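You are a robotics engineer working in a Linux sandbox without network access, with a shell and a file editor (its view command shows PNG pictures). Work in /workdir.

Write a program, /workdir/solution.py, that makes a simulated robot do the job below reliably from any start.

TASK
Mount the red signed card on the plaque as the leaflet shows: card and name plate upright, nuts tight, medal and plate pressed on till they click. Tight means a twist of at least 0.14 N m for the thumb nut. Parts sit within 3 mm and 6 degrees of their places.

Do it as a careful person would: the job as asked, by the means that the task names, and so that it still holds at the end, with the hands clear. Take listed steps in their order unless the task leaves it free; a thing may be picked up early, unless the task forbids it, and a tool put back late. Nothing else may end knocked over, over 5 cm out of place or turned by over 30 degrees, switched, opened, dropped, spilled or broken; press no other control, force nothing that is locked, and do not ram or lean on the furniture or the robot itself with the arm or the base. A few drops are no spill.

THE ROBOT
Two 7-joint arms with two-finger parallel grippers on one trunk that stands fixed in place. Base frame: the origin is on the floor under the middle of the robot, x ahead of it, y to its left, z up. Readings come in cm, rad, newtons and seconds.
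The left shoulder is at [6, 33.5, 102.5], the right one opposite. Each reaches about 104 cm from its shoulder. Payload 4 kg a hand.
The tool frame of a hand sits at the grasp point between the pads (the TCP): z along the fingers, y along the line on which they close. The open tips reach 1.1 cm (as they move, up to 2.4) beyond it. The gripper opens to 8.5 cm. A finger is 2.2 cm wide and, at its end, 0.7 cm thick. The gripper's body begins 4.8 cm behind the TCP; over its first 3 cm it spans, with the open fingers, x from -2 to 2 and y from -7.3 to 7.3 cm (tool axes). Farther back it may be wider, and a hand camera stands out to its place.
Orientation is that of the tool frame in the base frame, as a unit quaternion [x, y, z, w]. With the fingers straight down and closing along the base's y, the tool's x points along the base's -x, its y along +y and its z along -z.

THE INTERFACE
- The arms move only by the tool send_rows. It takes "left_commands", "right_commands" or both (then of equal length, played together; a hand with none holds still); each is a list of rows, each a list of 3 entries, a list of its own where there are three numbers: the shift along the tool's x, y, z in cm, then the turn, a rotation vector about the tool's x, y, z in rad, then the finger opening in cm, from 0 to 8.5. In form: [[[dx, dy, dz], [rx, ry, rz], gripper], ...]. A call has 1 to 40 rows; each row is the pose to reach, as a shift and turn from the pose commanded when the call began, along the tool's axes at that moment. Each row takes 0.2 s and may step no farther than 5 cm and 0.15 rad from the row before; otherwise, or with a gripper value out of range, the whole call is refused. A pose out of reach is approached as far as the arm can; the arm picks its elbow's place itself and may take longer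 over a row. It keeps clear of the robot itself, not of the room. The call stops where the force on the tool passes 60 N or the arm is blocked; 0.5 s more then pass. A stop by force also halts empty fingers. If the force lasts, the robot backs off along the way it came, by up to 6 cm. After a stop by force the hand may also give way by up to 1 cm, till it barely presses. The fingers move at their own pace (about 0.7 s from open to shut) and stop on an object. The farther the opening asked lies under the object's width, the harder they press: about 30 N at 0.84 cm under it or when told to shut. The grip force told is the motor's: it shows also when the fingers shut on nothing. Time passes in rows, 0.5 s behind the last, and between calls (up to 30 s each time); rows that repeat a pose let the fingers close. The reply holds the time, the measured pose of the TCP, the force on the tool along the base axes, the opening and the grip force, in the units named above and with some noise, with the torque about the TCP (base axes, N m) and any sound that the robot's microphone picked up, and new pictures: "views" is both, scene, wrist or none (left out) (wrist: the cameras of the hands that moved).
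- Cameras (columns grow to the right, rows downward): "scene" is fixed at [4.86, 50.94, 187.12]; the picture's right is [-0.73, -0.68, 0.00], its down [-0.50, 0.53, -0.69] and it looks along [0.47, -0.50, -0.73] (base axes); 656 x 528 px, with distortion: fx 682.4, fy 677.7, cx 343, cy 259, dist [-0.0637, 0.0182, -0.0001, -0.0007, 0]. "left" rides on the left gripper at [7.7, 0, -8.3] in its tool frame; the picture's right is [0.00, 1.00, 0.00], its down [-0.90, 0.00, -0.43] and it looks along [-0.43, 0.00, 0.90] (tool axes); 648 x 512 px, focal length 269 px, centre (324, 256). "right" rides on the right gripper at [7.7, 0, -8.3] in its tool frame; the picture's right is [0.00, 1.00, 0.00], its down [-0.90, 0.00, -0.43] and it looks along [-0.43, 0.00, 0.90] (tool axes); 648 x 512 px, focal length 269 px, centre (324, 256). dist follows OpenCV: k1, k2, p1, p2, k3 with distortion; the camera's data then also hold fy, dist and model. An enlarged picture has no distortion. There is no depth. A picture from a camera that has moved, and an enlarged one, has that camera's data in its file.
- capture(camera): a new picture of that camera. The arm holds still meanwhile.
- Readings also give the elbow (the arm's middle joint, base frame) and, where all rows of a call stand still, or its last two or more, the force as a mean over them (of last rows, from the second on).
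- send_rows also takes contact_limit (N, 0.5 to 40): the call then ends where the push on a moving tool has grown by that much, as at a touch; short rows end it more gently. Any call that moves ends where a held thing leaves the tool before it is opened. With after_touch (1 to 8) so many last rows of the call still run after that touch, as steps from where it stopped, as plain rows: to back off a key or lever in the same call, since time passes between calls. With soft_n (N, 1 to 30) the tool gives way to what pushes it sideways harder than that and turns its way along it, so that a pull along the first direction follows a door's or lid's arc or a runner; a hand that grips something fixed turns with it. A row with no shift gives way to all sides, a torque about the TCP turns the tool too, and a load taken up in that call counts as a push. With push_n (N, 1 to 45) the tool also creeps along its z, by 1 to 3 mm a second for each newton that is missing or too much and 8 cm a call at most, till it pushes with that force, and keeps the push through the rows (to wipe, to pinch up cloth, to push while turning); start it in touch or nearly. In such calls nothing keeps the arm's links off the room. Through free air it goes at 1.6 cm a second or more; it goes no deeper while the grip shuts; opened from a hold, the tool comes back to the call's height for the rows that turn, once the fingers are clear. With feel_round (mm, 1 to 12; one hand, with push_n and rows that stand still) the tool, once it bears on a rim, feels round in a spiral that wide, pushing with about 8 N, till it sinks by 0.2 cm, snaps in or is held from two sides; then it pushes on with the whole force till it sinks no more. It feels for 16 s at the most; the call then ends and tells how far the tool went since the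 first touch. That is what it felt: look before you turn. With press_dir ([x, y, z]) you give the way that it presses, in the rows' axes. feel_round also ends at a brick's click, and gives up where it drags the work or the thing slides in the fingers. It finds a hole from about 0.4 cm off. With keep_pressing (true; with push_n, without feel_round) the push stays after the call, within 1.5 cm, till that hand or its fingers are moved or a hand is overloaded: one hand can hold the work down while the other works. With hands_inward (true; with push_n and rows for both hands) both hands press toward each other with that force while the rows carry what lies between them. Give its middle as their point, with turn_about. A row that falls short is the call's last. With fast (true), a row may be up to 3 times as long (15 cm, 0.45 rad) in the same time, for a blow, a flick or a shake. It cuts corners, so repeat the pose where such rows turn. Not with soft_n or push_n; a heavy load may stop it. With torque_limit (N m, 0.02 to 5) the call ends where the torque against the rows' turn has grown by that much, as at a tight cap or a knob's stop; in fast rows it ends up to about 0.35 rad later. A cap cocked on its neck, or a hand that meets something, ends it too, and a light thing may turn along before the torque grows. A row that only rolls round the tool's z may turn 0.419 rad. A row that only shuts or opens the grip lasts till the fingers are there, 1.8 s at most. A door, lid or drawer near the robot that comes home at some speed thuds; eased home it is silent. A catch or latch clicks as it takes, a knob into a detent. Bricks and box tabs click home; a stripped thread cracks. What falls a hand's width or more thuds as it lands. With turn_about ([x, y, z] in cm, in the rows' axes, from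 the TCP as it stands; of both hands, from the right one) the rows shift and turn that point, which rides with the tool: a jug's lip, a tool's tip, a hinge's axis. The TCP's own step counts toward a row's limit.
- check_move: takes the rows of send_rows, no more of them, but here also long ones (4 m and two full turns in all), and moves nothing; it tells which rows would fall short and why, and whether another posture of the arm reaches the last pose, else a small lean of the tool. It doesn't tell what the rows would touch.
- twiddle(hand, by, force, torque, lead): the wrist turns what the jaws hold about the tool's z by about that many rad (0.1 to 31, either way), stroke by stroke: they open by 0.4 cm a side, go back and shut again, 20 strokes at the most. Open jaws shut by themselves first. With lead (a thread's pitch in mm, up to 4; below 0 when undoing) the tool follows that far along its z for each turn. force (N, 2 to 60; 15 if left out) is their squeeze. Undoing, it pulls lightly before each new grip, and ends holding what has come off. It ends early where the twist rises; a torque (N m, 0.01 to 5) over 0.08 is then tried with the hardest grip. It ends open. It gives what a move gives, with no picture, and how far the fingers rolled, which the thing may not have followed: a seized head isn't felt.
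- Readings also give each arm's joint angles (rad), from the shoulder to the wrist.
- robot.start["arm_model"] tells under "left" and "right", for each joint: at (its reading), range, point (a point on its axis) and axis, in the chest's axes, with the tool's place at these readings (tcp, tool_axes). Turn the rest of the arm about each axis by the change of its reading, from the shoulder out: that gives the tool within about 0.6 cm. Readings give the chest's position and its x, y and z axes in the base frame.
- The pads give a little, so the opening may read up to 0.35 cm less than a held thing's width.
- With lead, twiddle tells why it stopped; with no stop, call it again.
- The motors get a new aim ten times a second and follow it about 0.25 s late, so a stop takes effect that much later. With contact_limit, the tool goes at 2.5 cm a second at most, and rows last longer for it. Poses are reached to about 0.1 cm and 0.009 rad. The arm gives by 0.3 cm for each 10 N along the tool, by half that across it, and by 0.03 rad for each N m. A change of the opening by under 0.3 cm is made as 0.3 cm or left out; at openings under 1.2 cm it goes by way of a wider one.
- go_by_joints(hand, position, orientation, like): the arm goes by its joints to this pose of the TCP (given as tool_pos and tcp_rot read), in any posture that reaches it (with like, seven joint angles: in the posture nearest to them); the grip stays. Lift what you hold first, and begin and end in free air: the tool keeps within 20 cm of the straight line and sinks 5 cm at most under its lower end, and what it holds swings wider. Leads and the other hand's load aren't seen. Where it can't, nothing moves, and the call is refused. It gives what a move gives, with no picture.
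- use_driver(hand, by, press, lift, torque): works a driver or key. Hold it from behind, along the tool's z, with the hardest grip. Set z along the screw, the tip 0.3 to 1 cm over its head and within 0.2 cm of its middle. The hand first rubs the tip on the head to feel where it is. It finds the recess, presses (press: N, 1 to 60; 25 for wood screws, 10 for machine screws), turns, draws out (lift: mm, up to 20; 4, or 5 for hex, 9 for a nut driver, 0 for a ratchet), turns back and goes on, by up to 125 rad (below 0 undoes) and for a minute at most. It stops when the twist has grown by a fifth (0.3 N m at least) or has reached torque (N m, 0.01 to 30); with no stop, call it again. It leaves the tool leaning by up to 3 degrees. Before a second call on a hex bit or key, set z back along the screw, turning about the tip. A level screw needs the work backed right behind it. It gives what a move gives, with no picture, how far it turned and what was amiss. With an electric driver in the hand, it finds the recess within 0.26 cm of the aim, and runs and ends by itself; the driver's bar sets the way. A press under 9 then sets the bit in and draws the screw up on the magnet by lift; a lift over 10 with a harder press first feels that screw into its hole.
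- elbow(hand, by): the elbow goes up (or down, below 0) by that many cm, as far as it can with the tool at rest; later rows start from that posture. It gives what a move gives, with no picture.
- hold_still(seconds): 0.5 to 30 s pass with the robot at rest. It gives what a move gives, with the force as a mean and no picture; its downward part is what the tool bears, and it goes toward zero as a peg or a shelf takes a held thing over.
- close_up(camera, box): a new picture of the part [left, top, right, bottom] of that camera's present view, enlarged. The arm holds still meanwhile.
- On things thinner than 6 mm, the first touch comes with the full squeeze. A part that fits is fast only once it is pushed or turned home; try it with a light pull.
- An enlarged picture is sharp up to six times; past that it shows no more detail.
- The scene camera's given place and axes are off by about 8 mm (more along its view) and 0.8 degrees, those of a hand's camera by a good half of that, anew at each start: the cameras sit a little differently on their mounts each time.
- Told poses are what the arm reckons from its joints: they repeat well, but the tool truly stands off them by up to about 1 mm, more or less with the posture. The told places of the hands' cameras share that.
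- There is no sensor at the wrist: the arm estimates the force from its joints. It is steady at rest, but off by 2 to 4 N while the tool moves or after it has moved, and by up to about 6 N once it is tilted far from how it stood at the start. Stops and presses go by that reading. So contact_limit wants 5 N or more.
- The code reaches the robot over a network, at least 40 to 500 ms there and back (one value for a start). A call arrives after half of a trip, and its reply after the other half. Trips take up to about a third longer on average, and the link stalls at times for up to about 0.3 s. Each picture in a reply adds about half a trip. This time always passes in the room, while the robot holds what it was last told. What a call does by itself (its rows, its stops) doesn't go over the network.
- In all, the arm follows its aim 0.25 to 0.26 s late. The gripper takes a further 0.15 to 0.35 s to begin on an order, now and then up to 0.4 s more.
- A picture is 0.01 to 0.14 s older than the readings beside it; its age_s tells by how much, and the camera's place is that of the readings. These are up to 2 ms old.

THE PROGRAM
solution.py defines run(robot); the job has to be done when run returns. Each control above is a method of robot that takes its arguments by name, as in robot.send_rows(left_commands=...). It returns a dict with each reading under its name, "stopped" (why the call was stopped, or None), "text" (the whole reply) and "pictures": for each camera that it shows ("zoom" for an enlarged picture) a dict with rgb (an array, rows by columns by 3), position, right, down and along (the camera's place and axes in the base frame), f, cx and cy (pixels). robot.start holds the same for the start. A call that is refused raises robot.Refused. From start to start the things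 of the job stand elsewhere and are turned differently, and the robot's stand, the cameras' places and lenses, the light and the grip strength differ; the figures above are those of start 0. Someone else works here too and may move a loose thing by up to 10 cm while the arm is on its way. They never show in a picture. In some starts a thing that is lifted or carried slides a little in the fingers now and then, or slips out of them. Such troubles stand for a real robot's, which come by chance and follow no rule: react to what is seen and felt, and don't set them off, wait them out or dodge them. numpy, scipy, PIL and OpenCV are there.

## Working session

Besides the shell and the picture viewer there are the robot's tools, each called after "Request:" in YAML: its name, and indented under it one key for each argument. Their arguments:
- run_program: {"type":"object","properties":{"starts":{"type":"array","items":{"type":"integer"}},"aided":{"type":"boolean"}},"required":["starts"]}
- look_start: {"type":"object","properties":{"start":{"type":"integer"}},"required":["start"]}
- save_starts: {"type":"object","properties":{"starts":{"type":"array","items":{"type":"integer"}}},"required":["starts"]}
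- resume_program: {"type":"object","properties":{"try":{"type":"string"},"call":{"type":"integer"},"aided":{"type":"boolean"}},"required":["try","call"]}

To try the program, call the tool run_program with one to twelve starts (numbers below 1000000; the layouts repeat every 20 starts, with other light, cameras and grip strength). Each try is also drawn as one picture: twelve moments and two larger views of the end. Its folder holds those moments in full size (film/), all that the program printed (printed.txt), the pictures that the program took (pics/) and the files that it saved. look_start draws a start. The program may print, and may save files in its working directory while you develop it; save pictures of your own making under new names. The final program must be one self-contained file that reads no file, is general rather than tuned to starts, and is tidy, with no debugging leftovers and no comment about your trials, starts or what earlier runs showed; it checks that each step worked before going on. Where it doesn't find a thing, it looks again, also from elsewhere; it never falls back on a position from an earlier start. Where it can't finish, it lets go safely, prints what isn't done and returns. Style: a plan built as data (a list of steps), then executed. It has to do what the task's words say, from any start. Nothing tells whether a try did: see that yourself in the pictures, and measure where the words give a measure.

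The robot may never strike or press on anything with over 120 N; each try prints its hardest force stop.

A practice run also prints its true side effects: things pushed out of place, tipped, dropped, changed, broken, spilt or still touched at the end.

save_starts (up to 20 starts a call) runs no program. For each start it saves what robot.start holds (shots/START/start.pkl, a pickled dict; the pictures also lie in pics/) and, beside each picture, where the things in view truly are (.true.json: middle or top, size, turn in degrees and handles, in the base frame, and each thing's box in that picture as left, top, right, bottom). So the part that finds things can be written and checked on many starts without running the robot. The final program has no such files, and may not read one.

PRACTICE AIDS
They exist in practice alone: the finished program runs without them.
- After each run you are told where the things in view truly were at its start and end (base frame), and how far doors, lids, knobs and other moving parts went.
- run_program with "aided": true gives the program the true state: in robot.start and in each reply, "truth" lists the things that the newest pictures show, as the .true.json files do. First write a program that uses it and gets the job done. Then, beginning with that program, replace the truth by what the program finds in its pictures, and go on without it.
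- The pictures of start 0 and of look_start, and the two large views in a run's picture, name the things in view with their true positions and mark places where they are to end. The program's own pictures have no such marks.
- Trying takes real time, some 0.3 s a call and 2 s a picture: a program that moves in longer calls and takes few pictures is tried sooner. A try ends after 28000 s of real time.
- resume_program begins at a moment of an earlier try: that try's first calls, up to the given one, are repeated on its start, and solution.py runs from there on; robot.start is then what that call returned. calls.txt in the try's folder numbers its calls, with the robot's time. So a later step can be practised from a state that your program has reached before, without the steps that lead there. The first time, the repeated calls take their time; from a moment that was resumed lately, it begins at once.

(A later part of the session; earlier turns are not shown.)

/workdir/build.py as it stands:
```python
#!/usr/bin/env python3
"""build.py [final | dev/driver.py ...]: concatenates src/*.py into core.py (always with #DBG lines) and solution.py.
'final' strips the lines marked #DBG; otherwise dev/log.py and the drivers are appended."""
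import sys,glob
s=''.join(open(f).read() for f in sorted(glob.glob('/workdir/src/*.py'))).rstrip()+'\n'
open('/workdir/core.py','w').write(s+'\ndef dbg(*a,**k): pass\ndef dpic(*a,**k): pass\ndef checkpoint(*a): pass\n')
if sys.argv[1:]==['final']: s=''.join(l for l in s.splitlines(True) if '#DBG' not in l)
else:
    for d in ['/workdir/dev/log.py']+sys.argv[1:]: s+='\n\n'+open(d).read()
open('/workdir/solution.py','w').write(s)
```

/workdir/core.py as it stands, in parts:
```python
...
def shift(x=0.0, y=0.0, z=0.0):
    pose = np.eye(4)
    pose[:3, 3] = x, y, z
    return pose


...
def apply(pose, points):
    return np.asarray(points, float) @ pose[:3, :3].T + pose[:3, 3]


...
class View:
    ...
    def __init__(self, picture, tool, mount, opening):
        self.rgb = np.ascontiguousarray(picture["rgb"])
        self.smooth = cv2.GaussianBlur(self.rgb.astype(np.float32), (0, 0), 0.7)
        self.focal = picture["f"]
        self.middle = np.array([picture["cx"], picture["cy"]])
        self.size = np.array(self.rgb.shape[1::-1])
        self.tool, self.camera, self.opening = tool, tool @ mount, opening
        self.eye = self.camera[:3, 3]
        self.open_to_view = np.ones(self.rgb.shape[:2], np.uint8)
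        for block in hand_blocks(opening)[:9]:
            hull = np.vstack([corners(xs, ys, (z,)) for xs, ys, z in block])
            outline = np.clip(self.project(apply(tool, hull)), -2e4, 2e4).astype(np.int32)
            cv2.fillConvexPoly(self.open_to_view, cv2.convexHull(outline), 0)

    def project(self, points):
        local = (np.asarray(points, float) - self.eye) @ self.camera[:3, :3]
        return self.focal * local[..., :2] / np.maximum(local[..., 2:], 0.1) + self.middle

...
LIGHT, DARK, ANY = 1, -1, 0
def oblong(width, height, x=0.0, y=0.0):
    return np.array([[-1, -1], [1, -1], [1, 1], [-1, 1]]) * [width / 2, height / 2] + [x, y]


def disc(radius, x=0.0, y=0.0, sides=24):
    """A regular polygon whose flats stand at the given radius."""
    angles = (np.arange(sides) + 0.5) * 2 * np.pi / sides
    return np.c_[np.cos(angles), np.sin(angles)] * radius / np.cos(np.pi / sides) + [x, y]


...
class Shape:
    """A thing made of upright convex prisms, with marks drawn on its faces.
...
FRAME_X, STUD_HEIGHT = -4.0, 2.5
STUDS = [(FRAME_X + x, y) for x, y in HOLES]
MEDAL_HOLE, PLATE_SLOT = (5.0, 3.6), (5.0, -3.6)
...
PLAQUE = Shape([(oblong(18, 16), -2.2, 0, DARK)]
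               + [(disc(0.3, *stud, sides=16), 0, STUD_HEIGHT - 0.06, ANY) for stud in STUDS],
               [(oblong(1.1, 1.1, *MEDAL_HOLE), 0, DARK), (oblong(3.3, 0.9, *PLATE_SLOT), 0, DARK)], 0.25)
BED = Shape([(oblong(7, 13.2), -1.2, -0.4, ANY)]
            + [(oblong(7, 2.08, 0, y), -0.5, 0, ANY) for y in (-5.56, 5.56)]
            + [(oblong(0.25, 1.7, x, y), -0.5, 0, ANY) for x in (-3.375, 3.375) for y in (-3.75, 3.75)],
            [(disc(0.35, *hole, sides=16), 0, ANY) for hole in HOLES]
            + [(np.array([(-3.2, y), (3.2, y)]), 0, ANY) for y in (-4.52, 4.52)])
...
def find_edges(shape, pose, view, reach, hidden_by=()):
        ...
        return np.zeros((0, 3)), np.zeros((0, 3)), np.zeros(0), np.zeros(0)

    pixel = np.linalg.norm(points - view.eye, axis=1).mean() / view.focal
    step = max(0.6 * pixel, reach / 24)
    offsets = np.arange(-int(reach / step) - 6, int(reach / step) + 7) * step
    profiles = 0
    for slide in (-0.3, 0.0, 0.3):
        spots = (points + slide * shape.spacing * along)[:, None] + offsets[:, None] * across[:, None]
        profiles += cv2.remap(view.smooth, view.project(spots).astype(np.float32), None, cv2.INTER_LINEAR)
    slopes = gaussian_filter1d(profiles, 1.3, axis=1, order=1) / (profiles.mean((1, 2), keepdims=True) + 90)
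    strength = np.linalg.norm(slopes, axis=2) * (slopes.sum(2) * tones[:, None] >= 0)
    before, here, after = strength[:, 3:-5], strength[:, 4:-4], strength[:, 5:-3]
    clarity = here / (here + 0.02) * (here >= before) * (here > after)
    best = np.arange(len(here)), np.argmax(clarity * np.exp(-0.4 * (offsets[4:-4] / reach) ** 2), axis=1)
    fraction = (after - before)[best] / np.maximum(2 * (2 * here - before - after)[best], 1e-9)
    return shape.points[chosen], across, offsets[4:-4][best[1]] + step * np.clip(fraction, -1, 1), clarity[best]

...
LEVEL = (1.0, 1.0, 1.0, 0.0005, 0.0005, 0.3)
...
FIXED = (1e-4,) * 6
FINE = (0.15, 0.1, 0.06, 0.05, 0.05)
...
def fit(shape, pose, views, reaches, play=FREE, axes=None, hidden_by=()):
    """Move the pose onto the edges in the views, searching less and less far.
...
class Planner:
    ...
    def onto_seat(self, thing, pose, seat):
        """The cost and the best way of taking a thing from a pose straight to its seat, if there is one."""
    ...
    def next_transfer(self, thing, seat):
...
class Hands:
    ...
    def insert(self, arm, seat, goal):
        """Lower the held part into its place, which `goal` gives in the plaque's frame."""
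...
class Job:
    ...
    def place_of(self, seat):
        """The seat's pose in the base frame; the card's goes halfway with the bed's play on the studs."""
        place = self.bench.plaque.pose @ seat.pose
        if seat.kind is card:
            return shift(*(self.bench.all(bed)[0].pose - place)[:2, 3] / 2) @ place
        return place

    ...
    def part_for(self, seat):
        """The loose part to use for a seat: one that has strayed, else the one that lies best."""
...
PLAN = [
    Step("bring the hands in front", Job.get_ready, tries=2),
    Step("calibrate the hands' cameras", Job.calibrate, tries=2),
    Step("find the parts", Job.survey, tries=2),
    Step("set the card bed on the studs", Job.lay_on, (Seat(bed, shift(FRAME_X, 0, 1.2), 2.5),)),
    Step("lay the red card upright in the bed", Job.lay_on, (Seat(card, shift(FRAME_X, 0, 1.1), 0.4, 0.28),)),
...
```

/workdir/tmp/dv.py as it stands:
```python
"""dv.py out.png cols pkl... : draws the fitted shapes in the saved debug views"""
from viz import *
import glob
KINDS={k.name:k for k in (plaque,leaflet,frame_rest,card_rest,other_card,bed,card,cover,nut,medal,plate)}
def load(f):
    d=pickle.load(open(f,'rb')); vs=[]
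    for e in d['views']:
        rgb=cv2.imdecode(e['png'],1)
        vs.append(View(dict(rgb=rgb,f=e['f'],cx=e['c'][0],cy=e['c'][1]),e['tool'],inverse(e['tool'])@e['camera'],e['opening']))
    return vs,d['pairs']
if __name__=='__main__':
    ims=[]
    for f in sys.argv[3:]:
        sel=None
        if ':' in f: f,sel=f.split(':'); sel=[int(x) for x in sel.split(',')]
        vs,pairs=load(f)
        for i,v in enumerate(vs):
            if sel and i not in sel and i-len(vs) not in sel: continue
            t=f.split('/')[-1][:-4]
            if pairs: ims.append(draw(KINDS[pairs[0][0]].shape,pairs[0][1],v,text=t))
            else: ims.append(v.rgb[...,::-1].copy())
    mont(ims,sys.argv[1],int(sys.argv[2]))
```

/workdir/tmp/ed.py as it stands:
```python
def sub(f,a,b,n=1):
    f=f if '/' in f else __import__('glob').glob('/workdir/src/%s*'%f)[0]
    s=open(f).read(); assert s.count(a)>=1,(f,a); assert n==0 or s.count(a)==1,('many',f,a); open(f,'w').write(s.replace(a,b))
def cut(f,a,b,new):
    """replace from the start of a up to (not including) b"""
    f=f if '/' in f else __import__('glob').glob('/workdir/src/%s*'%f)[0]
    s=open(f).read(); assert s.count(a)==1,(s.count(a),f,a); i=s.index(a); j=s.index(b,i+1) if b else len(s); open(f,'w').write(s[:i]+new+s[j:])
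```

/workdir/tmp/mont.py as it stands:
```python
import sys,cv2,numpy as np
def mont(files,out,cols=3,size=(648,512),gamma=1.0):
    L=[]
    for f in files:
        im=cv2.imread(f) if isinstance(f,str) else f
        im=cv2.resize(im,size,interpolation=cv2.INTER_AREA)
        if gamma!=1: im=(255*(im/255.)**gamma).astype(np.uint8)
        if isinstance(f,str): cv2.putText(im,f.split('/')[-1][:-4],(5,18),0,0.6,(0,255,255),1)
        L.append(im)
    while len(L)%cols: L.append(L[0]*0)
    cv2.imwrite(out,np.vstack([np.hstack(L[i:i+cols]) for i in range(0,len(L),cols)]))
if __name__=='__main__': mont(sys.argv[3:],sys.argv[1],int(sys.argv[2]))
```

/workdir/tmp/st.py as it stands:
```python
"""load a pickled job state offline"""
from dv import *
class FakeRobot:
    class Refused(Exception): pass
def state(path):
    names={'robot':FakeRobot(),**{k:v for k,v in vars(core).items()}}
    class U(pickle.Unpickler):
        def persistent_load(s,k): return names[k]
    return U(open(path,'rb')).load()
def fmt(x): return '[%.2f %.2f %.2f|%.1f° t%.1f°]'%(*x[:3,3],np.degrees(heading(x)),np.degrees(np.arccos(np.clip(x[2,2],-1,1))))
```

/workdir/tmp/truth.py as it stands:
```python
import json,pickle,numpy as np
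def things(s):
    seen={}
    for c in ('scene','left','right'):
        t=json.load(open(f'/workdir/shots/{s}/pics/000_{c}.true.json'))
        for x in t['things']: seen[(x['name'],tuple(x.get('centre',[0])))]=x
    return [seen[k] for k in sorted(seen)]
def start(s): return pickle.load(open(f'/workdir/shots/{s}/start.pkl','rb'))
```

View /workdir/tmp/a.png

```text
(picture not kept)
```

```bash
cd /workdir/tmp && cat > t95.py <<'EOF'
from st import *
import faulthandler,glob,time; faulthandler.dump_traceback_later(60,exit=True)
job=state(glob.glob('../runs/019_start95/state_3_*.pkl')[0])
for t in job.bench.things: print(t.kind.name,fmt(t.pose))
print(job.bench.table,job.bench.back,job.bench.right)
seat=PLAN[3].arguments[0]; th=job.part_for(seat); t=time.time()
print(job.planner.onto_seat(th,th.pose,job.place_of(seat)),time.time()-t,flush=True)
print(job.planner.next_transfer(th,job.place_of(seat)),time.time()-t)
EOF
timeout 100 python t95.py
```

```text
Traceback (most recent call last):
  File "/workdir/tmp/t95.py", line 3, in <module>
    job=state(glob.glob('../runs/019_start95/state_3_*.pkl')[0])
  File "/workdir/tmp/st.py", line 9, in state
    return U(open(path,'rb')).load()
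           ~~~~~~~~~~~~~~~~~~~~~~~^^
EOFError: Ran out of input
```

```bash
cd /workdir && df -h . /tmp | cat; free -m; du -sh runs data shots tmp; ls -la runs/019_start95/*.pkl runs/019_start92/*.pkl; cat /sys/fs/cgroup/memory.max /sys/fs/cgroup/memory.peak /sys/fs/cgroup/memory.events 2>/dev/null; dmesg 2>/dev/null | tail -5
```

```text
Filesystem      Size  Used Avail Use% Mounted on
/dev/vda        252G   33G   49G  41% /
/dev/vda        252G   33G   49G  41% /
               total        used        free      shared  buff/cache   available
Mem:            3984         373        3385          13         459        3611
Swap:              0           0           0
31G	runs
595M	data
87M	shots
325M	tmp
-rw-r--r-- 1 agent agent   1993498 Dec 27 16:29 runs/019_start92/state_0_0.pkl
-rw-r--r-- 1 agent agent 118797728 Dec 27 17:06 runs/019_start92/state_10_388.pkl
-rw-r--r-- 1 agent agent 118797874 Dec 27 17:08 runs/019_start92/state_11_425.pkl
-rw-r--r-- 1 agent agent 118798032 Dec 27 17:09 runs/019_start92/state_12_455.pkl
-rw-r--r-- 1 agent agent   1993826 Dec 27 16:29 runs/019_start92/state_1_2.pkl
-rw-r--r-- 1 agent agent  23230779 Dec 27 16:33 runs/019_start92/state_2_56.pkl
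-rw-r--r-- 1 agent agent 140032587 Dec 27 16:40 runs/019_start92/state_3_140.pkl
-rw-r--r-- 1 agent agent 118796614 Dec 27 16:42 runs/019_start92/state_4_203.pkl
-rw-r--r-- 1 agent agent 118796941 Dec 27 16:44 runs/019_start92/state_5_237.pkl
-rw-r--r-- 1 agent agent 118797096 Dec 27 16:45 runs/019_start92/state_6_270.pkl
-rw-r--r-- 1 agent agent 118797254 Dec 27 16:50 runs/019_start92/state_7_297.pkl
-rw-r--r-- 1 agent agent 118797412 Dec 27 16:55 runs/019_start92/state_8_325.pkl
-rw-r--r-- 1 agent agent 118797570 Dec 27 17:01 runs/019_start92/state_9_361.pkl
-rw-r--r-- 1 agent agent   1993498 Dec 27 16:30 runs/019_start95/state_0_0.pkl
-rw-r--r-- 1 agent agent   1993826 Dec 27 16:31 runs/019_start95/state_1_2.pkl
-rw-r--r-- 1 agent agent  23230779 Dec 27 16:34 runs/019_start95/state_2_53.pkl
-rw-r--r-- 1 agent agent 130409707 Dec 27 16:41 runs/019_start95/state_3_135.pkl
```

```bash
cd /workdir/tmp && python - <<'EOF'
from dv import *
vs,p=load('../runs/019_start94/dbg/0442_confirm_plaque.pkl'); v=vs[2]; pose=p[0][1]
im=v.rgb[...,::-1].copy(); 
pts=v.project(apply(pose,PLAQUE.points))
big=cv2.resize(im,None,fx=5,fy=5,interpolation=cv2.INTER_CUBIC)
for x,y in pts: cv2.circle(big,(int(5*x+2),int(5*y+2)),1,(0,0,255),-1)
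cv2.imwrite('a.png',big[50:850,900:2400])
print(v.eye,v.focal)
EOF
```

```text
[ 47.471   9.175 108.98 ] 388.5
```

View /workdir/tmp/a.png

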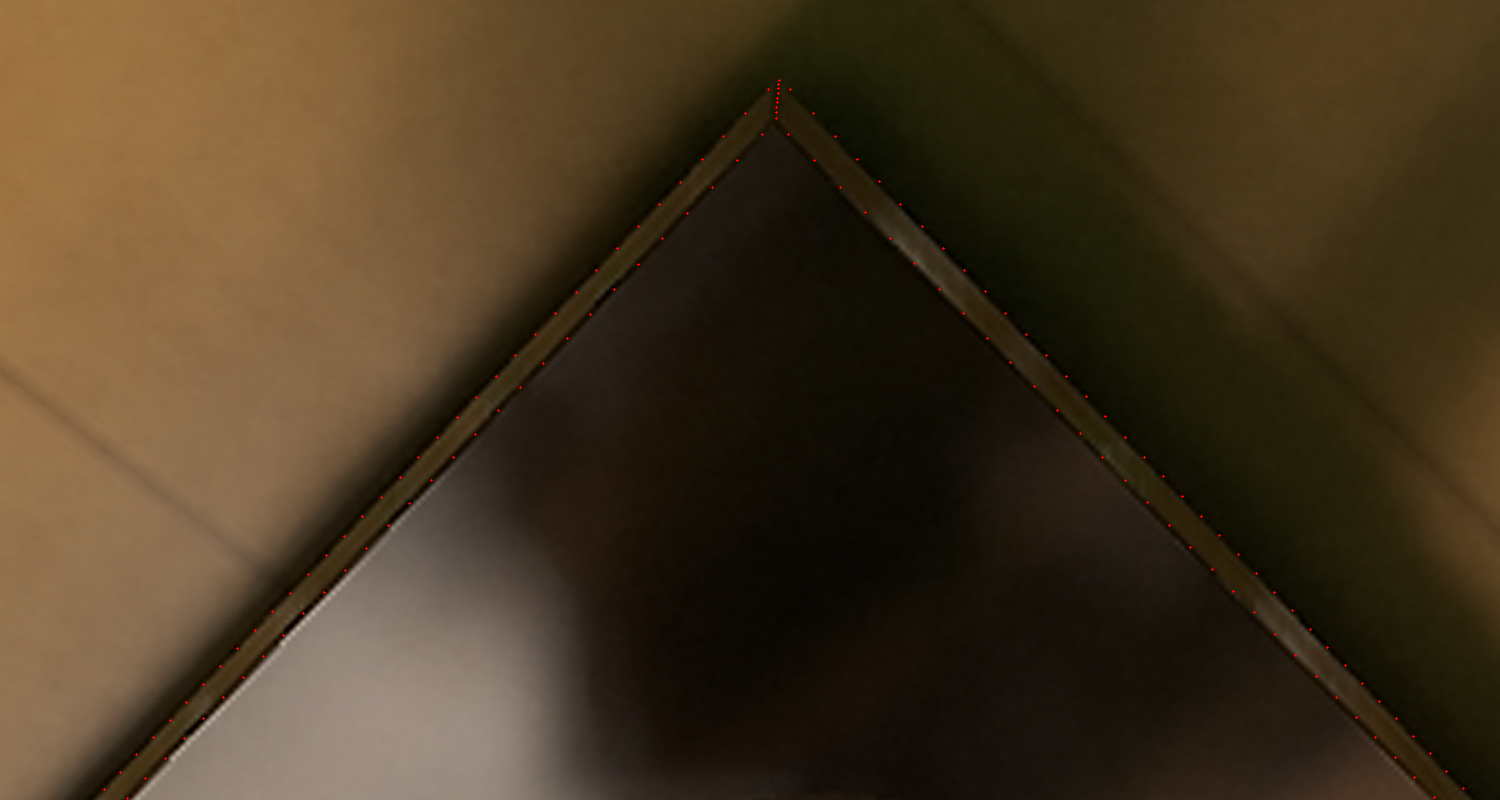

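```bash
cd /workdir && rm -f runs/0{0,1}[0-7]_*/state_*.pkl runs/018_*/state_{0,1,2,7,8,9,12}_*.pkl runs/019_*/state_{0,1,2,7,8,9,12}_*.pkl; du -sh runs; grep "STEP 4" -A62 runs/019_start97/log.txt | cut -c1-215 | grep -v "plaque "
```

```text
18G	runs
 312 #163 STEP 4 lay the red card upright in the bed
 312 #163 plan red card right final w 6.35 held [0.00 0.00 1.41|90.0° t180.0°] pick [43.02 -27.87 96.67|-2.1° t179.8°] place [42.52 1.85 97.60|-97.5° t179.7°]
 322 #170 plan red card right final w 6.35 held [0.00 0.00 1.41|90.0° t180.0°] pick [43.02 -27.87 96.67|-2.1° t179.8°] place [42.50 1.90 97.67|-97.4° t179.7°]
 326 #173 confirm red card [-0.002 -0.011 0.032] [-0.075 0.108 0.008] joint 0.79 own 0.80
 331 #176 grip red card right [43.06 -27.88 96.66|-2.1° t179.6°] open 6.36 N 17.70 miss [-0.040 0.014 -0.043] F [0.800 0.200 1.000]
 334 #179 hold red card FIRM 0.71[-0.006 0.021 -0.003]-0.23 0.76[0.017 0.008 -0.049]0.09
 339 #180    > send_rows stopped in row 20 (right hand): the held thing left the tool
 340 #181 SETBACK the red card has slipped out of the fingers
 350 #188 inspect right red card [42.770 -15.897 95.894] -> [43.54 -15.61 95.65|-158.6° t0.1°] fit 0.81 colour 0.72 above 2.45
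 362 #195 plan red card right final w 6.35 held [0.00 0.00 1.41|-90.0° t180.0°] pick [43.54 -15.61 97.06|111.4° t179.9°] place [42.51 1.87 97.57|82.6° t179.7°]
 372 #202 plan red card right final w 6.35 held [0.00 0.00 1.41|-90.0° t180.0°] pick [43.54 -15.61 97.06|111.4° t179.9°] place [42.50 1.93 97.69|82.6° t179.7°]
 377 #205 confirm red card [0.012 0.001 0.002] [-0.029 -0.031 0.012] joint 0.77 own 0.75
 381 #208 grip red card right [43.56 -15.57 97.12|111.5° t180.0°] open 6.36 N 17.40 miss [-0.031 -0.024 0.061] F [-0.100 1.000 2.500]
 384 #211 hold red card FIRM 0.77[-0.003 0.013 0.003]0.08 0.80[-0.018 0.011 0.030]-0.11
 386 #212    > send_rows stopped in row 6 (right hand): the held thing left the tool
 387 #213 SETBACK the red card has slipped out of the fingers
 396 #220 inspect right red card [43.579 -15.634 95.897] -> [43.94 -15.55 95.64|-168.5° t0.1°] fit 0.81 colour 0.75 above 2.44
 407 #227 plan red card right final w 6.35 held [0.00 0.00 1.41|-90.0° t180.0°] pick [43.94 -15.55 97.05|101.5° t179.9°] place [42.52 1.87 97.59|82.6° t179.7°]
 417 #234 plan red card right final w 6.35 held [0.00 0.00 1.41|-90.0° t180.0°] pick [43.94 -15.55 97.05|101.5° t179.9°] place [42.48 1.89 97.71|82.6° t179.7°]
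 422 #237 confirm red card [0.000 -0.001 -0.007] [-0.074 0.031 -0.032] joint 0.80 own 0.84
 427 #240 grip red card right [43.98 -15.54 97.13|101.4° t180.0°] open 6.36 N 17.70 miss [-0.007 -0.040 0.090] F [-0.100 0.500 2.000]
 429 #243 hold red card FIRM 0.78[-0.007 0.013 0.003]0.05 0.81[-0.024 0.011 0.033]-0.16
 434 #246 hold red card FIRM 0.83[-0.009 0.004 0.003]0.02 0.85[-0.022 -0.001 0.029]-0.18
 440 #251    > send_rows stopped in row 4 (right hand): the held thing left the tool
 440 #251 insert red card rise 0.49 off [0.013 0.058] F [-0.600 2.200 2.300] N 0.10
 440 #251 SETBACK the red card has slipped out of the fingers
 451 #259 inspect left red card [42.498 1.940 96.711] -> [42.57 1.92 96.30|172.8° t0.3°] fit 0.79 colour 0.76 above 3.08
 464 #271 accept red card score 0.51 aside 0.08 rise 0.11 deg 0.37 [-0.075 -0.036 0.094]
 464 #271 STEP 5 set the cover on the studs
 464 #271 plan cover left final w 7.00 held [0.00 0.00 1.11|-90.0° t180.0°] pick [40.01 29.07 96.67|-2.3° t179.4°] place [42.50 1.84 97.97|-97.5° t179.7°]
 468 #274 confirm cover [-0.004 0.005 -0.006] [-0.117 -0.172 0.029] joint 0.60 own 0.62
 473 #277 grip cover left [40.04 29.08 96.66|-2.4° t179.3°] open 7.00 N 30.90 miss [-0.034 0.005 -0.002] F [0.100 -0.800 2.600]
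 475 #280 hold cover FIRM 0.59[-0.010 -0.027 -0.001]0.08 0.59[-0.010 -0.027 -0.002]0.10
 485 #284 hold cover FIRM 0.74[-0.006 0.002 0.001]0.07 0.74[-0.007 0.002 0.002]0.07
 494 #289 insert cover rise 0.02 off [0.035 -0.030] F [0.900 0.900 3.400] N 30.50
 503 #297 accept cover score 0.58 aside 0.03 rise 0.10 deg 0.47 [0.028 0.019 0.051]
 503 #297 STEP 6 screw thumb nut 1 down tight
 503 #297 plan thumb nut left final w 2.06 held [-0.00 0.00 1.42|-30.0° t180.0°] pick [30.02 26.74 96.54|-17.0° t179.8°] place [45.57 7.22 99.68|-37.5° t179.7°]
 508 #300 confirm thumb nut [-0.005 0.004 0.041] [-0.057 -0.078 -0.232] joint 0.78 own 0.74
 514 #303 grip thumb nut left [30.04 26.73 96.62|-17.4° t179.7°] open 1.96 N 31.40 miss [-0.024 -0.010 0.043] F [-0.800 1.700 3.100]
 516 #306 hold thumb nut FIRM 0.76[-0.015 -0.009 -0.000]0.01 0.77[-0.029 -0.010 0.009]0.66
 520 #309 hold thumb nut FIRM 0.67[-0.001 -0.004 -0.000]0.01 0.69[0.006 -0.005 -0.013]1.34
 527 #314    > send_rows stopped in row 11 (left hand): TOUCH
 527 #314 insert thumb nut rise 0.63 off [-0.031 0.052] F [0.700 0.000 1.700] N 30.90
 589 #315 twiddle [45.52 7.22 98.63|152.1° t0.4°] open 2.96 F [0.100 -1.500 1.700] 16.06
 660 #316 twiddle [45.48 7.24 98.53|151.3° t0.6°] open 2.96 F [-1.000 -1.200 2.300] 15.71
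 699 #317    > twiddle stopped: the twist at the wrist rose to the torque asked for
 699 #317 twiddle [45.60 7.25 98.41|-162.0° t0.9°] open 2.96 F [-1.000 -1.800 1.900] 5.86
 710 #325 accept thumb nut score 0.58 aside 0.06 rise -0.01 deg 3.05 [-0.033 -0.048 -0.069]
 710 #325 STEP 7 screw thumb nut 2 down tight
 710 #325 plan thumb nut left final w 2.06 held [-0.00 0.00 1.42|-30.0° t180.0°] pick [30.20 31.75 96.56|-17.4° t179.7°] place [39.52 -3.48 99.68|-37.4° t179.7°]
```

```bash
cd /workdir && for s in 98 88; do echo == $s; sed -n '/STEP 4/,/STEP 5/p' runs/019_start$s/log.txt | cut -c1-215 | grep -v " plaque "; done; for s in 96 99; do echo == $s; sed -n '/STEP 9/,/STEP 10/p' runs/019_start$s/log.txt | cut -c1-215 | grep -v " plaque "; done
```

```text
== 98
 345 #184 STEP 4 lay the red card upright in the bed
 345 #184 plan red card right final w 6.35 held [0.00 0.00 1.41|90.0° t180.0°] pick [53.27 -36.44 96.77|3.2° t179.9°] place [46.06 -13.81 97.64|175.9° t179.9°]
 355 #191 plan red card right final w 6.35 held [0.00 0.00 1.41|90.0° t180.0°] pick [53.27 -36.44 96.77|3.2° t179.9°] place [45.92 -13.77 97.72|175.8° t179.9°]
 359 #194 confirm red card [0.007 0.001 -0.017] [-0.046 -0.151 -0.047] joint 0.80 own 0.83
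 363 #197 grip red card right [53.30 -36.39 96.78|3.1° t179.7°] open 6.35 N 19.90 miss [-0.030 0.042 0.032] F [0.500 -1.400 -1.900]
 366 #200 hold red card SLID 0.46[-0.014 0.024 -0.001]0.02 0.76[0.035 -0.009 -0.144]0.05
 378 #205 hold red card FIRM 0.83[0.006 0.001 0.001]-0.04 0.83[0.004 0.002 0.005]-0.08
 379 #207 SETBACK the red card has slid too far in the fingers
 389 #212 hold red card FIRM 0.75[-0.009 0.000 0.000]0.06 0.75[-0.012 0.001 0.002]0.08
 392 #213 laid [46.62 -4.59 95.75|-64.1° t0.1°] tool [46.62 -4.59 97.05|25.9° t179.8°] F [1.700 -0.100 -1.500]
 400 #221 inspect right red card [46.618 -4.591 96.004] -> [46.60 -4.57 95.59|-64.0° t0.1°] fit 0.87 colour 0.76 above 2.27
 400 #221 plan red card left final w 6.35 held [0.00 0.00 1.41|-90.0° t180.0°] pick [46.60 -4.57 97.00|-154.0° t179.9°] place [45.92 -13.78 97.71|-4.2° t179.9°]
 412 #228 plan red card left final w 6.35 held [0.00 0.00 1.41|-90.0° t180.0°] pick [46.60 -4.57 97.00|-154.0° t179.9°] place [46.05 -13.82 97.62|-4.1° t179.9°]
 417 #234 inspect left red card [46.600 -4.574 95.835] -> [46.72 -4.59 95.47|-63.9° t0.3°] fit 0.83 colour 0.78 above 2.14
 417 #234 plan red card left final w 6.35 held [0.00 0.00 1.41|-90.0° t180.0°] pick [46.71 -4.59 96.88|-153.9° t179.7°] place [46.05 -13.82 97.62|-4.1° t179.9°]
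 425 #237 confirm red card [0.008 0.006 0.008] [-0.155 0.100 -0.003] joint 0.84 own 0.87
 429 #240 grip red card left [46.76 -4.63 96.95|-153.8° t179.9°] open 6.35 N 17.20 miss [0.012 0.060 0.060] F [0.100 0.100 3.700]
 432 #243 hold red card FIRM 0.76[0.063 0.014 0.003]-0.15 0.76[0.062 0.013 0.016]-0.33
 442 #247 hold red card FIRM 0.68[0.011 0.006 0.002]-0.05 0.74[-0.077 0.001 0.040]0.41
 448 #252 insert red card rise 0.08 off [0.024 -0.007] F [0.900 -0.900 4.500] N 20.90
 457 #260 accept red card score 0.70 aside 0.04 rise 0.07 deg 0.03 [0.025 0.026 0.063]
 457 #260 STEP 5 set the cover on the studs
== 88
 355 #180 STEP 4 lay the red card upright in the bed
 355 #180 plan red card right final w 6.35 held [0.00 0.00 1.41|90.0° t180.0°] pick [43.01 -31.29 96.81|-0.1° t179.2°] place [40.50 0.99 97.74|-5.9° t179.6°]
 366 #187 plan red card right final w 6.35 held [0.00 0.00 1.41|90.0° t180.0°] pick [43.01 -31.29 96.81|-0.1° t179.2°] place [40.57 0.90 97.76|-6.1° t179.6°]
 370 #190 confirm red card [0.005 0.015 -0.013] [-0.195 0.215 0.060] joint 0.80 own 0.67
 375 #193 grip red card right [43.02 -31.29 96.81|-0.1° t179.4°] open 6.36 N 18.80 miss [0.000 -0.013 0.013] F [-1.900 0.100 1.700]
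 377 #196 hold red card FIRM 0.72[-0.014 -0.014 -0.002]-0.07 0.73[-0.009 -0.015 -0.012]-0.02
 390 #201 hold red card FIRM 0.70[-0.005 0.001 -0.000]0.03 0.70[-0.004 0.000 -0.003]0.06
 397 #206 insert red card rise 0.18 off [0.025 0.022] F [-2.900 -1.200 6.600] N 16.60
 407 #214 accept red card score 0.82 aside 0.06 rise 0.45 deg 2.41 [0.029 0.052 0.258]
 407 #214 SETBACK the red card does not sit home
 417 #221 inspect left red card [40.651 0.868 96.873] -> [40.58 0.93 96.55|-96.0° t2.2°] fit 0.85 colour 0.80 above 3.05
 417 #221 plan red card left final w 6.35 held [0.00 0.00 1.41|90.0° t180.0°] pick [40.52 0.94 97.96|-6.0° t177.8°] place [40.59 0.90 97.78|-6.0° t179.7°]
 425 #227 plan red card left final w 6.35 held [0.00 0.00 1.41|90.0° t180.0°] pick [40.52 0.94 97.96|-6.0° t177.8°] place [40.53 0.94 97.75|-6.1° t179.7°]
 429 #230 confirm red card [-0.001 -0.004 0.000] [0.055 0.081 0.012] joint 0.83 own 0.81
 434 #233 grip red card left [40.48 0.95 97.93|-5.8° t177.7°] open 6.36 N 17.50 miss [0.041 0.008 -0.031] F [-0.200 0.700 -1.700]
 436 #236 hold red card FIRM 0.67[-0.008 -0.007 -0.001]-0.05 0.67[-0.003 -0.007 -0.010]0.00
 439 #239 hold red card FIRM 0.69[-0.002 -0.002 -0.000]0.01 0.69[0.002 -0.003 -0.008]0.06
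 446 #244 insert red card rise 0.23 off [0.048 -0.005] F [-0.200 1.800 3.900] N 18.80
 463 #245    > send_rows the left tool went since the first touch: [-0.37, 0.04, -0.08]
 463 #245 insert red card rise 0.12 off [-0.322 0.015] F [1.700 0.800 5.000] N 18.20
 472 #253 accept red card score 0.67 aside 0.04 rise 0.11 deg 0.93 [0.024 -0.035 0.037]
 472 #253 STEP 5 set the cover on the studs
== 96
1048 #313 STEP 9 screw thumb nut 4 down tight
1048 #313 plan thumb nut left relay w 2.06 held [0.48 0.00 2.19|114.1° t105.0°] pick [37.61 30.14 96.07|-177.0° t154.3°] place [43.16 29.50 95.95|90.0° t119.4°]
1058 #317 confirm thumb nut [-0.010 0.022 -0.045] [-0.067 0.113 -0.324] joint 0.75 own 0.58
1063 #320 grip thumb nut left [37.61 30.06 96.36|-177.0° t153.9°] open 1.76 N 41.80 miss [0.079 -0.045 0.344] F [0.200 -1.600 8.100]
1065 #322 SETBACK the fingers did not close properly on the thumb nut
1078 #329 inspect left thumb nut [38.251 31.135 94.350] -> [37.88 30.44 93.95|-75.1° t89.4°] fit 0.78 colour 0.34 above -0.06
1078 #329 plan thumb nut left relay w 2.06 held [-0.43 0.00 2.07|0.0° t120.0°] pick [37.29 30.09 95.95|6.4° t149.8°] place [42.27 33.19 96.40|119.9° t134.3°]
1091 #332 confirm thumb nut [-0.005 0.002 0.011] [0.048 -0.124 -0.031] joint 0.78 own 0.78
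1096 #335 grip thumb nut left [37.29 30.11 95.92|6.6° t149.9°] open 1.99 N 41.50 miss [0.015 0.009 -0.040] F [4.300 0.500 0.500]
1098 #338 hold thumb nut FIRM 0.53[-0.049 0.006 -0.001]-0.02 0.60[0.102 0.001 -0.305]-4.38
1107 #342 hold thumb nut FIRM 0.61[-0.001 0.010 -0.000]0.01 0.64[0.143 0.007 -0.212]-0.42
1110 #343 laid [43.16 31.65 95.24|119.9° t14.3°] tool [42.26 33.18 96.32|120.0° t134.3°] F [4.800 2.100 1.300]
1122 #352 inspect left thumb nut [43.076 31.800 94.958] -> [43.07 31.95 95.18|-6.5° t0.3°] fit 0.81 colour 0.72 above 0.82
1122 #352 plan thumb nut left final w 2.06 held [0.00 0.00 1.42|0.0° t180.0°] pick [43.08 31.94 96.59|-6.5° t179.7°] place [45.80 5.85 99.80|-32.1° t179.7°]
1127 #355 confirm thumb nut [0.000 -0.003 -0.005] [-0.013 -0.048 0.105] joint 0.80 own 0.78
1132 #358 grip thumb nut left [43.05 31.96 96.57|-6.5° t179.7°] open 1.99 N 41.50 miss [0.030 0.012 -0.018] F [3.200 0.800 0.000]
1134 #361 hold thumb nut FIRM 0.87[-0.009 0.013 -0.000]-0.00 0.87[-0.001 0.013 -0.014]0.29
1140 #364 hold thumb nut FIRM 0.83[-0.001 0.001 -0.000]-0.00 0.84[0.005 0.001 -0.007]-0.07
1146 #369    > send_rows stopped in row 11 (left hand): TOUCH
1146 #369 insert thumb nut rise 0.57 off [0.035 -0.014] F [2.800 0.600 0.400] N 41.90
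1208 #370 twiddle [45.75 5.84 98.66|117.5° t0.5°] open 2.96 F [3.200 0.300 -0.800] 16.23
1280 #371 twiddle [45.66 5.91 98.55|117.1° t0.7°] open 2.96 F [2.200 0.900 0.900] 15.71
1320 #372    > twiddle stopped: the twist at the wrist rose to the torque asked for
1320 #372 twiddle [45.61 5.89 98.43|169.4° t0.6°] open 2.96 F [2.000 1.300 -2.300] 5.86
1331 #380 accept thumb nut score 0.71 aside 0.03 rise -0.00 deg 0.99 [0.004 -0.026 -0.021]
1331 #380 STEP 10 press the medal on
== 99
1071 #335 STEP 9 screw thumb nut 4 down tight
1071 #335 plan thumb nut left final w 2.06 held [0.00 0.00 1.42|0.0° t180.0°] pick [43.12 14.37 95.84|-1.2° t179.8°] place [46.73 2.59 99.82|-32.6° t179.8°]
1076 #338 confirm thumb nut [0.001 -0.007 -0.016] [0.066 -0.078 -0.123] joint 0.75 own 0.65
1081 #341 grip thumb nut left [43.19 14.33 95.83|-1.4° t179.7°] open 1.96 N 32.10 miss [-0.075 -0.023 0.009] F [-1.400 1.500 1.600]
1084 #344 hold thumb nut FIRM 0.74[-0.088 0.014 -0.003]-0.02 0.81[-0.091 0.014 -0.014]-0.37
1088 #347 hold thumb nut FIRM 0.73[-0.009 0.003 -0.000]-0.00 0.73[0.005 0.003 -0.019]-0.27
1090 #349 SETBACK the thumb nut sits askew in the fingers
1095 #353 hold thumb nut FIRM 0.75[-0.001 0.001 -0.000]-0.00 0.75[-0.014 0.001 0.015]-0.13
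1098 #354 laid [48.57 18.58 95.14|-29.7° t0.1°] tool [48.73 18.51 96.56|-29.7° t180.0°] F [-0.500 1.100 3.700]
1106 #362 inspect left thumb nut [48.566 18.585 94.841] -> [48.59 18.54 95.18|21.3° t0.3°] fit 0.80 colour 0.78 above 0.81
1106 #362 plan thumb nut left final w 2.06 held [-0.00 0.00 1.42|-30.0° t180.0°] pick [48.60 18.53 96.59|-8.7° t179.7°] place [46.73 2.58 99.79|-32.6° t179.8°]
1111 #365 confirm thumb nut [-0.004 -0.004 0.023] [0.004 -0.078 -0.096] joint 0.78 own 0.75
1116 #368 grip thumb nut left [48.58 18.55 96.59|-8.9° t179.7°] open 2.08 N 27.00 miss [0.018 0.019 -0.026] F [-1.000 0.600 1.500]
1118 #371 hold thumb nut FIRM 0.86[-0.003 0.013 -0.000]0.00 0.86[0.003 0.013 -0.009]0.05
1123 #374 hold thumb nut FIRM 0.83[-0.001 0.002 -0.000]-0.01 0.83[0.009 0.002 -0.011]-0.26
1130 #379    > send_rows stopped in row 11 (left hand): TOUCH
1130 #379 insert thumb nut rise 0.57 off [-0.062 0.000] F [-1.300 0.800 1.100] N 26.10
1192 #380 twiddle [46.70 2.57 98.75|156.9° t0.5°] open 3.19 F [-1.400 0.400 1.500] 16.06
1263 #381 twiddle [46.66 2.58 98.55|156.4° t0.5°] open 3.19 F [-0.700 1.400 0.900] 15.71
1311 #382    > twiddle stopped: the twist at the wrist rose to the torque asked for
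1311 #382 twiddle [46.63 2.57 98.50|-53.0° t0.4°] open 3.17 F [-0.500 1.000 0.500] 6.51
1319 #389 accept thumb nut score 0.57 aside 0.02 rise 0.07 deg 2.47 [-0.001 -0.025 0.024]
1319 #389 STEP 10 press the medal on
```

```bash
cd /workdir && for f in runs/018_start{80,83,84,86,87,89,90}/log.txt runs/019_start*/log.txt; do grep -A2 "SETBACK.*slipped" $f | grep -E "inspect|sighting" | sed "s|^|${f:5:11} |" | cut -c1-170; done; echo; grep -h -E "UNWIND|SHORT|blocked|drag" runs/019_start*/log.txt | cut -c1-220
```

```text
018_start84  678 #273 inspect left thumb nut [42.424 21.605 94.920] -> [43.83 19.85 97.69|8.7° t71.1°] fit 0.31 colour 0.18 above 3.38
018_start84  703 #286 sighting thumb nut 0.69 [39.97 26.60 94.60|0.0° t0.0°]
018_start89  452 #256 inspect left card bed [51.504 4.726 96.007] -> [51.46 4.75 96.23|90.2° t0.1°] fit 0.60 colour 0.75 above 2.02
018_start89  544 #321 inspect right red card [48.590 -9.759 96.575] -> [48.94 -13.23 96.70|-90.1° t0.5°] fit 0.86 colour 0.58 above 3.35
018_start89  551 #327 inspect right red card [48.940 -13.234 96.696] -> [48.93 -13.22 96.72|-90.1° t0.4°] fit 0.87 colour 0.78 above 3.38
018_start89  674 #415 inspect left cover [49.450 -0.266 95.562] -> [50.27 -1.57 95.37|89.2° t5.2°] fit 0.22 colour 0.39 above 1.27
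018_start89  702 #428 sighting cover 0.70 [50.28 4.79 95.60|88.0° t0.0°]
018_start89 1450 #594 inspect left thumb nut [52.610 9.909 94.906] -> [48.75 5.90 94.42|-2.7° t72.3°] fit 0.63 colour 0.08 above 0.11
018_start89 1470 #607 sighting thumb nut 0.38 [59.84 14.29 94.60|0.0° t0.0°]
018_start89 1529 #646 inspect left thumb nut [58.632 13.716 95.198] -> [59.72 9.95 94.45|6.7° t16.1°] fit 0.60 colour 0.35 above -0.08
018_start89 1536 #652 inspect left thumb nut [59.722 9.951 94.451] -> [59.73 9.96 93.09|-1.4° t179.9°] fit 0.78 colour 0.63 above 0.08
019_start81 1421 #448 inspect right name plate [39.405 -42.272 96.101] -> [40.76 -44.19 95.26|61.9° t34.9°] fit 0.64 colour 0.54 above 0.85
019_start81 1429 #454 inspect right name plate [40.762 -44.187 95.261] -> [40.77 -44.20 95.20|61.8° t34.7°] fit 0.67 colour 0.55 above 0.78
019_start85  419 #224 inspect left cover [45.682 23.694 95.723] -> [46.05 28.93 95.65|175.6° t0.4°] fit 0.63 colour 0.58 above 1.99
019_start85  435 #230 inspect left cover [46.053 28.926 95.653] -> [46.05 28.88 95.64|175.5° t0.5°] fit 0.58 colour 0.56 above 1.97
019_start92  354 #162 inspect left card bed [41.528 9.803 95.976] -> [41.52 9.94 96.21|89.9° t1.0°] fit 0.53 colour 0.73 above 1.91
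019_start97  350 #188 inspect right red card [42.770 -15.897 95.894] -> [43.54 -15.61 95.65|-158.6° t0.1°] fit 0.81 colour 0.72 above 2.45
019_start97  396 #220 inspect right red card [43.579 -15.634 95.897] -> [43.94 -15.55 95.64|-168.5° t0.1°] fit 0.81 colour 0.75 above 2.44
019_start97  451 #259 inspect left red card [42.498 1.940 96.711] -> [42.57 1.92 96.30|172.8° t0.3°] fit 0.79 colour 0.76 above 3.08
019_start99  388 #221 inspect left cover [52.556 4.536 98.293] -> [52.51 4.90 98.27|87.7° t0.3°] fit 0.68 colour 0.70 above 4.67

 713 #294 UNWIND left [-1.600 0.473 -2.299 1.553 0.363 1.895 -0.637]
 742 #312 UNWIND left [-1.696 0.440 -2.318 1.559 0.335 1.869 -0.565]
1444 #421 UNWIND left [-1.737 0.421 -2.318 1.552 0.316 1.869 -0.532]
1234 #357 UNWIND left [-1.801 0.394 -2.328 1.555 0.298 1.850 -0.482]
1416 #412 SHORT right [50.24 -10.19 108.69|35.7° t159.9°] [50.32 -10.26 108.03|35.6° t160.5°] [0.499 0.209 0.086 1.567 -0.099 1.033 0.239] (np.float64(20.730748277666642), np.float64(1.0366747813665178), np.float64(-0.19
1199 #354 UNWIND left [-2.103 0.316 -2.429 1.560 0.213 1.813 -0.297]
1371 #421 SHORT right [52.83 -7.41 108.71|36.5° t159.9°] [52.88 -7.41 108.10|36.8° t160.2°] [0.417 0.293 -0.061 1.456 -0.047 1.052 0.187] (np.float64(18.02899860465579), np.float64(1.062625302187707), np.float64(-0.17883
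```

```bash
cd /workdir && cat tmp/t_table.py tmp/viz.py; ls runs/019_start9[2-9]/dbg runs/019_start8*/dbg runs/018_start8[03467]/dbg | grep -c confirm_plaque
```

```text
from dv import *
def table(views):
    inner = sorted(views, key=lambda view: abs(view.eye[1]))[:2]
    guesses=[sweep(plaque, view, view.eye + [10, 0, -drop], (26, 28))[0] for view in inner for drop in range(32, 62, 3)]
    guesses=sorted(guesses,key=lambda g:-g.score)[:8]
    fits=[fit(PLAQUE, g.pose@turn(z=q*np.pi/2), views, (1.5, 1.0, 0.8, 0.8), LEVEL) for g in guesses for q in range(4)]
    return sorted(fits,key=lambda f:-f.score)
for f in sorted(glob.glob('../runs/01[578]*/dbg/001[4-8]_overview.pkl')):
    vs,_=load(f); t=time.time(); F=table(vs)
    print(f[8:19],*['%.2f:%.1f/%.0f'%(x.score,x.pose[2,3]-95.2,np.degrees(heading(x.pose))) for x in F[:12:2]],'%.1fs'%(time.time()-t))
import sys,pickle,time; sys.path.insert(0,'/workdir'); sys.path.insert(0,'/workdir/tmp')
import core; from core import *
from truth import things
from mont import mont
np.set_printoptions(precision=3,suppress=True,linewidth=170)
NOM=shift(7.687,0,-8.3)@turn(y=-0.4444)@turn(z=np.pi/2)
def camof(j):
    c=placed(np.eye(4),j['position']); c[:3,:3]=Rotation.from_matrix(np.c_[j['right'],j['down'],j['along']]).as_matrix(); return c
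import os
BYTOOL=os.environ.get('BYTOOL')
def V(e,mount=None): return View(e['pic'],e['tool'] if BYTOOL else camof(e['pic'])@inverse(NOM),NOM if mount is None else mount,e['opening'])
def draw(shape,pose,v,crop=True,text=None,size=(648,512),reach=0.06,mag=1.25):
    im=v.rgb[...,::-1].copy()
    P=v.project(apply(pose,shape.hull)); lo,hi=P.min(0),P.max(0)
    if crop:
        k=min(size[0]/(hi-lo)[0],size[1]/(hi-lo)[1])/mag; o=(lo+hi)/2*k-np.array(size)/2
    else: k=size[0]/648;o=np.zeros(2)
    im=cv2.warpAffine(im,np.array([[k,0,-o[0]],[0,k,-o[1]]]),size,flags=cv2.INTER_CUBIC)
    p,a,off,c=find_edges(shape,pose,v,reach)
    for q,f,cl in zip(v.project(apply(pose,p))*k-o,off,c):
        col=(0,255,0) if abs(f)<reach/2 and cl>0.3 else (0,0,255)
        cv2.circle(im,tuple(int(x) for x in q*16),12,col,-1,cv2.LINE_AA,4)
    if text: cv2.putText(im,text,(4,16),0,.55,(0,255,255),1)
    return im
def tpose(t,dz):
    return shift(*t['centre'])@turn(z=np.radians(t['yaw']))@shift(z=dz)
KN={'walnut plaque':(plaque,-0.1),'card bed':(bed,.6),'acrylic cover':(cover,.3),'signed card':(card,.2),'football medal':(medal,.75),'name plate':(plate,.75),'thumb nut':(nut,.7)}
import re,ast
def truths(s):
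    """complete truth of a layout from the aided pictures of a collection"""
    T={}
    for t in things(s%20): T[(t['name'],tuple(np.round(t.get('centre',[0]))))]=t
    try:
        for e in pickle.load(open(f'/workdir/data/d{s}.pkl','rb')):
            tr=e['truth']; tr=tr['things'] if isinstance(tr,dict) else tr
            for t in tr or []:
                if 'yaw' in t and not any(u['name']==t['name'] and np.linalg.norm(np.subtract(u['centre'],t['centre']))<1 for u in T.values()): T[(t['name'],tuple(t['centre']))]=t
    except FileNotFoundError: pass
    return list(T.values())
158
```

```bash
cd /workdir && python - <<'EOF'
import sys; sys.path.insert(0,'tmp')
from ed import *
sub('20',"""        self.smooth = cv2.GaussianBlur(self.rgb.astype(np.float32), (0, 0), 0.7)
""","")
sub('20',"""    def project(self, points):
        local""","""    @lru_cache(maxsize=6)
    def smooth(self):
        return cv2.GaussianBlur(self.rgb.astype(np.float32), (0, 0), 0.7)

    def project(self, points):
        local""")
sub('40',"view.smooth,","view.smooth(),")
sub('50',"view.smooth,","view.smooth(),")
EOF
./build.py; cd tmp; cat > t_plq.py <<'EOF'
from dv import *
rng=np.random.default_rng(0)
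studs=[(disc(0.3, *stud, sides=16), 0, STUD_HEIGHT - 0.06, ANY) for stud in STUDS]
holes=[(oblong(1.1, 1.1, *MEDAL_HOLE), 0, DARK), (oblong(3.3, 0.9, *PLATE_SLOT), 0, DARK)]
S={'old':PLAQUE,
   'any':Shape([(oblong(18, 16), -2.2, 0, ANY)]+studs,holes,.25),
   'dark+top':Shape([(oblong(18, 16), -2.2, 0, DARK)]+studs,holes+[(oblong(18,16),0,ANY)],.25),
   'any+top':Shape([(oblong(18, 16), -2.2, 0, ANY)]+studs,holes+[(oblong(18,16),0,ANY)],.25)}
R={k:[] for k in S}
fs=sorted(glob.glob('../runs/019_*/dbg/*confirm_plaque.pkl'))
for f in fs:
    vs,p=load(f); pose=p[0][1]
    hid=[(BED,pose@shift(FRAME_X,0,1.8))]
    for k,s in S.items():
        j=fit(s,pose,vs,FINE,LEVEL,hidden_by=hid)
        own=fit(s,j.pose,vs[2:],(0.1,0.08),FIXED,hidden_by=hid).score
        bad=[]
        for d in (.3,.7,2):
            a=rng.uniform(0,7); q=shift(d*np.cos(a),d*np.sin(a))@j.pose
            bad.append(fit(s,q,vs[2:],(0.1,0.08),FIXED,hidden_by=hid).score)
        R[k].append((j.score,own,*bad,*(j.pose-pose)[:3,3]))
for k,r in R.items():
    r=np.array(r); print(k,len(r)); 
    for q in (0,5,50,95,100): print('  ',q,np.percentile(r,q,axis=0))
EOF
time python t_plq.py
```

```text
old 112
   0 [ 0.293  0.026  0.029  0.019  0.03  -0.022 -0.036 -0.051]
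   5 [ 0.391  0.05   0.056  0.047  0.042 -0.006 -0.009 -0.012]
   50 [ 0.467  0.419  0.132  0.096  0.091 -0.    -0.    -0.001]
   95 [0.546 0.572 0.309 0.22  0.149 0.002 0.002 0.005]
   100 [0.592 0.722 0.41  0.437 0.217 0.013 0.003 0.026]
any 112
   0 [ 0.398  0.221  0.066  0.055  0.047 -0.067 -0.036 -0.051]
   5 [ 0.442  0.373  0.08   0.073  0.083 -0.017 -0.011 -0.027]
   50 [ 0.551  0.525  0.143  0.129  0.12  -0.002 -0.    -0.002]
   95 [0.636 0.739 0.374 0.281 0.248 0.008 0.011 0.011]
   100 [0.652 0.782 0.466 0.359 0.302 0.019 0.025 0.03 ]
dark+top 112
   0 [ 0.354  0.233  0.039  0.041  0.05  -0.048 -0.039 -0.056]
   5 [ 0.448  0.311  0.06   0.069  0.059 -0.01  -0.011 -0.023]
   50 [ 0.527  0.473  0.124  0.119  0.105 -0.001  0.    -0.002]
   95 [0.597 0.63  0.369 0.188 0.165 0.007 0.007 0.011]
   100 [0.644 0.745 0.436 0.283 0.257 0.019 0.015 0.022]
any+top 112
   0 [ 0.44   0.261  0.057  0.042  0.065 -0.068 -0.038 -0.055]
   5 [ 0.478  0.405  0.077  0.078  0.083 -0.014 -0.012 -0.037]
   50 [ 0.58   0.553  0.159  0.134  0.118 -0.002  0.    -0.003]
   95 [0.655 0.719 0.399 0.303 0.216 0.008 0.009 0.012]
   100 [0.677 0.747 0.512 0.389 0.427 0.022 0.022 0.034]
real	1m21.685s
user	1m21.461s
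sys	0m0.200s
```

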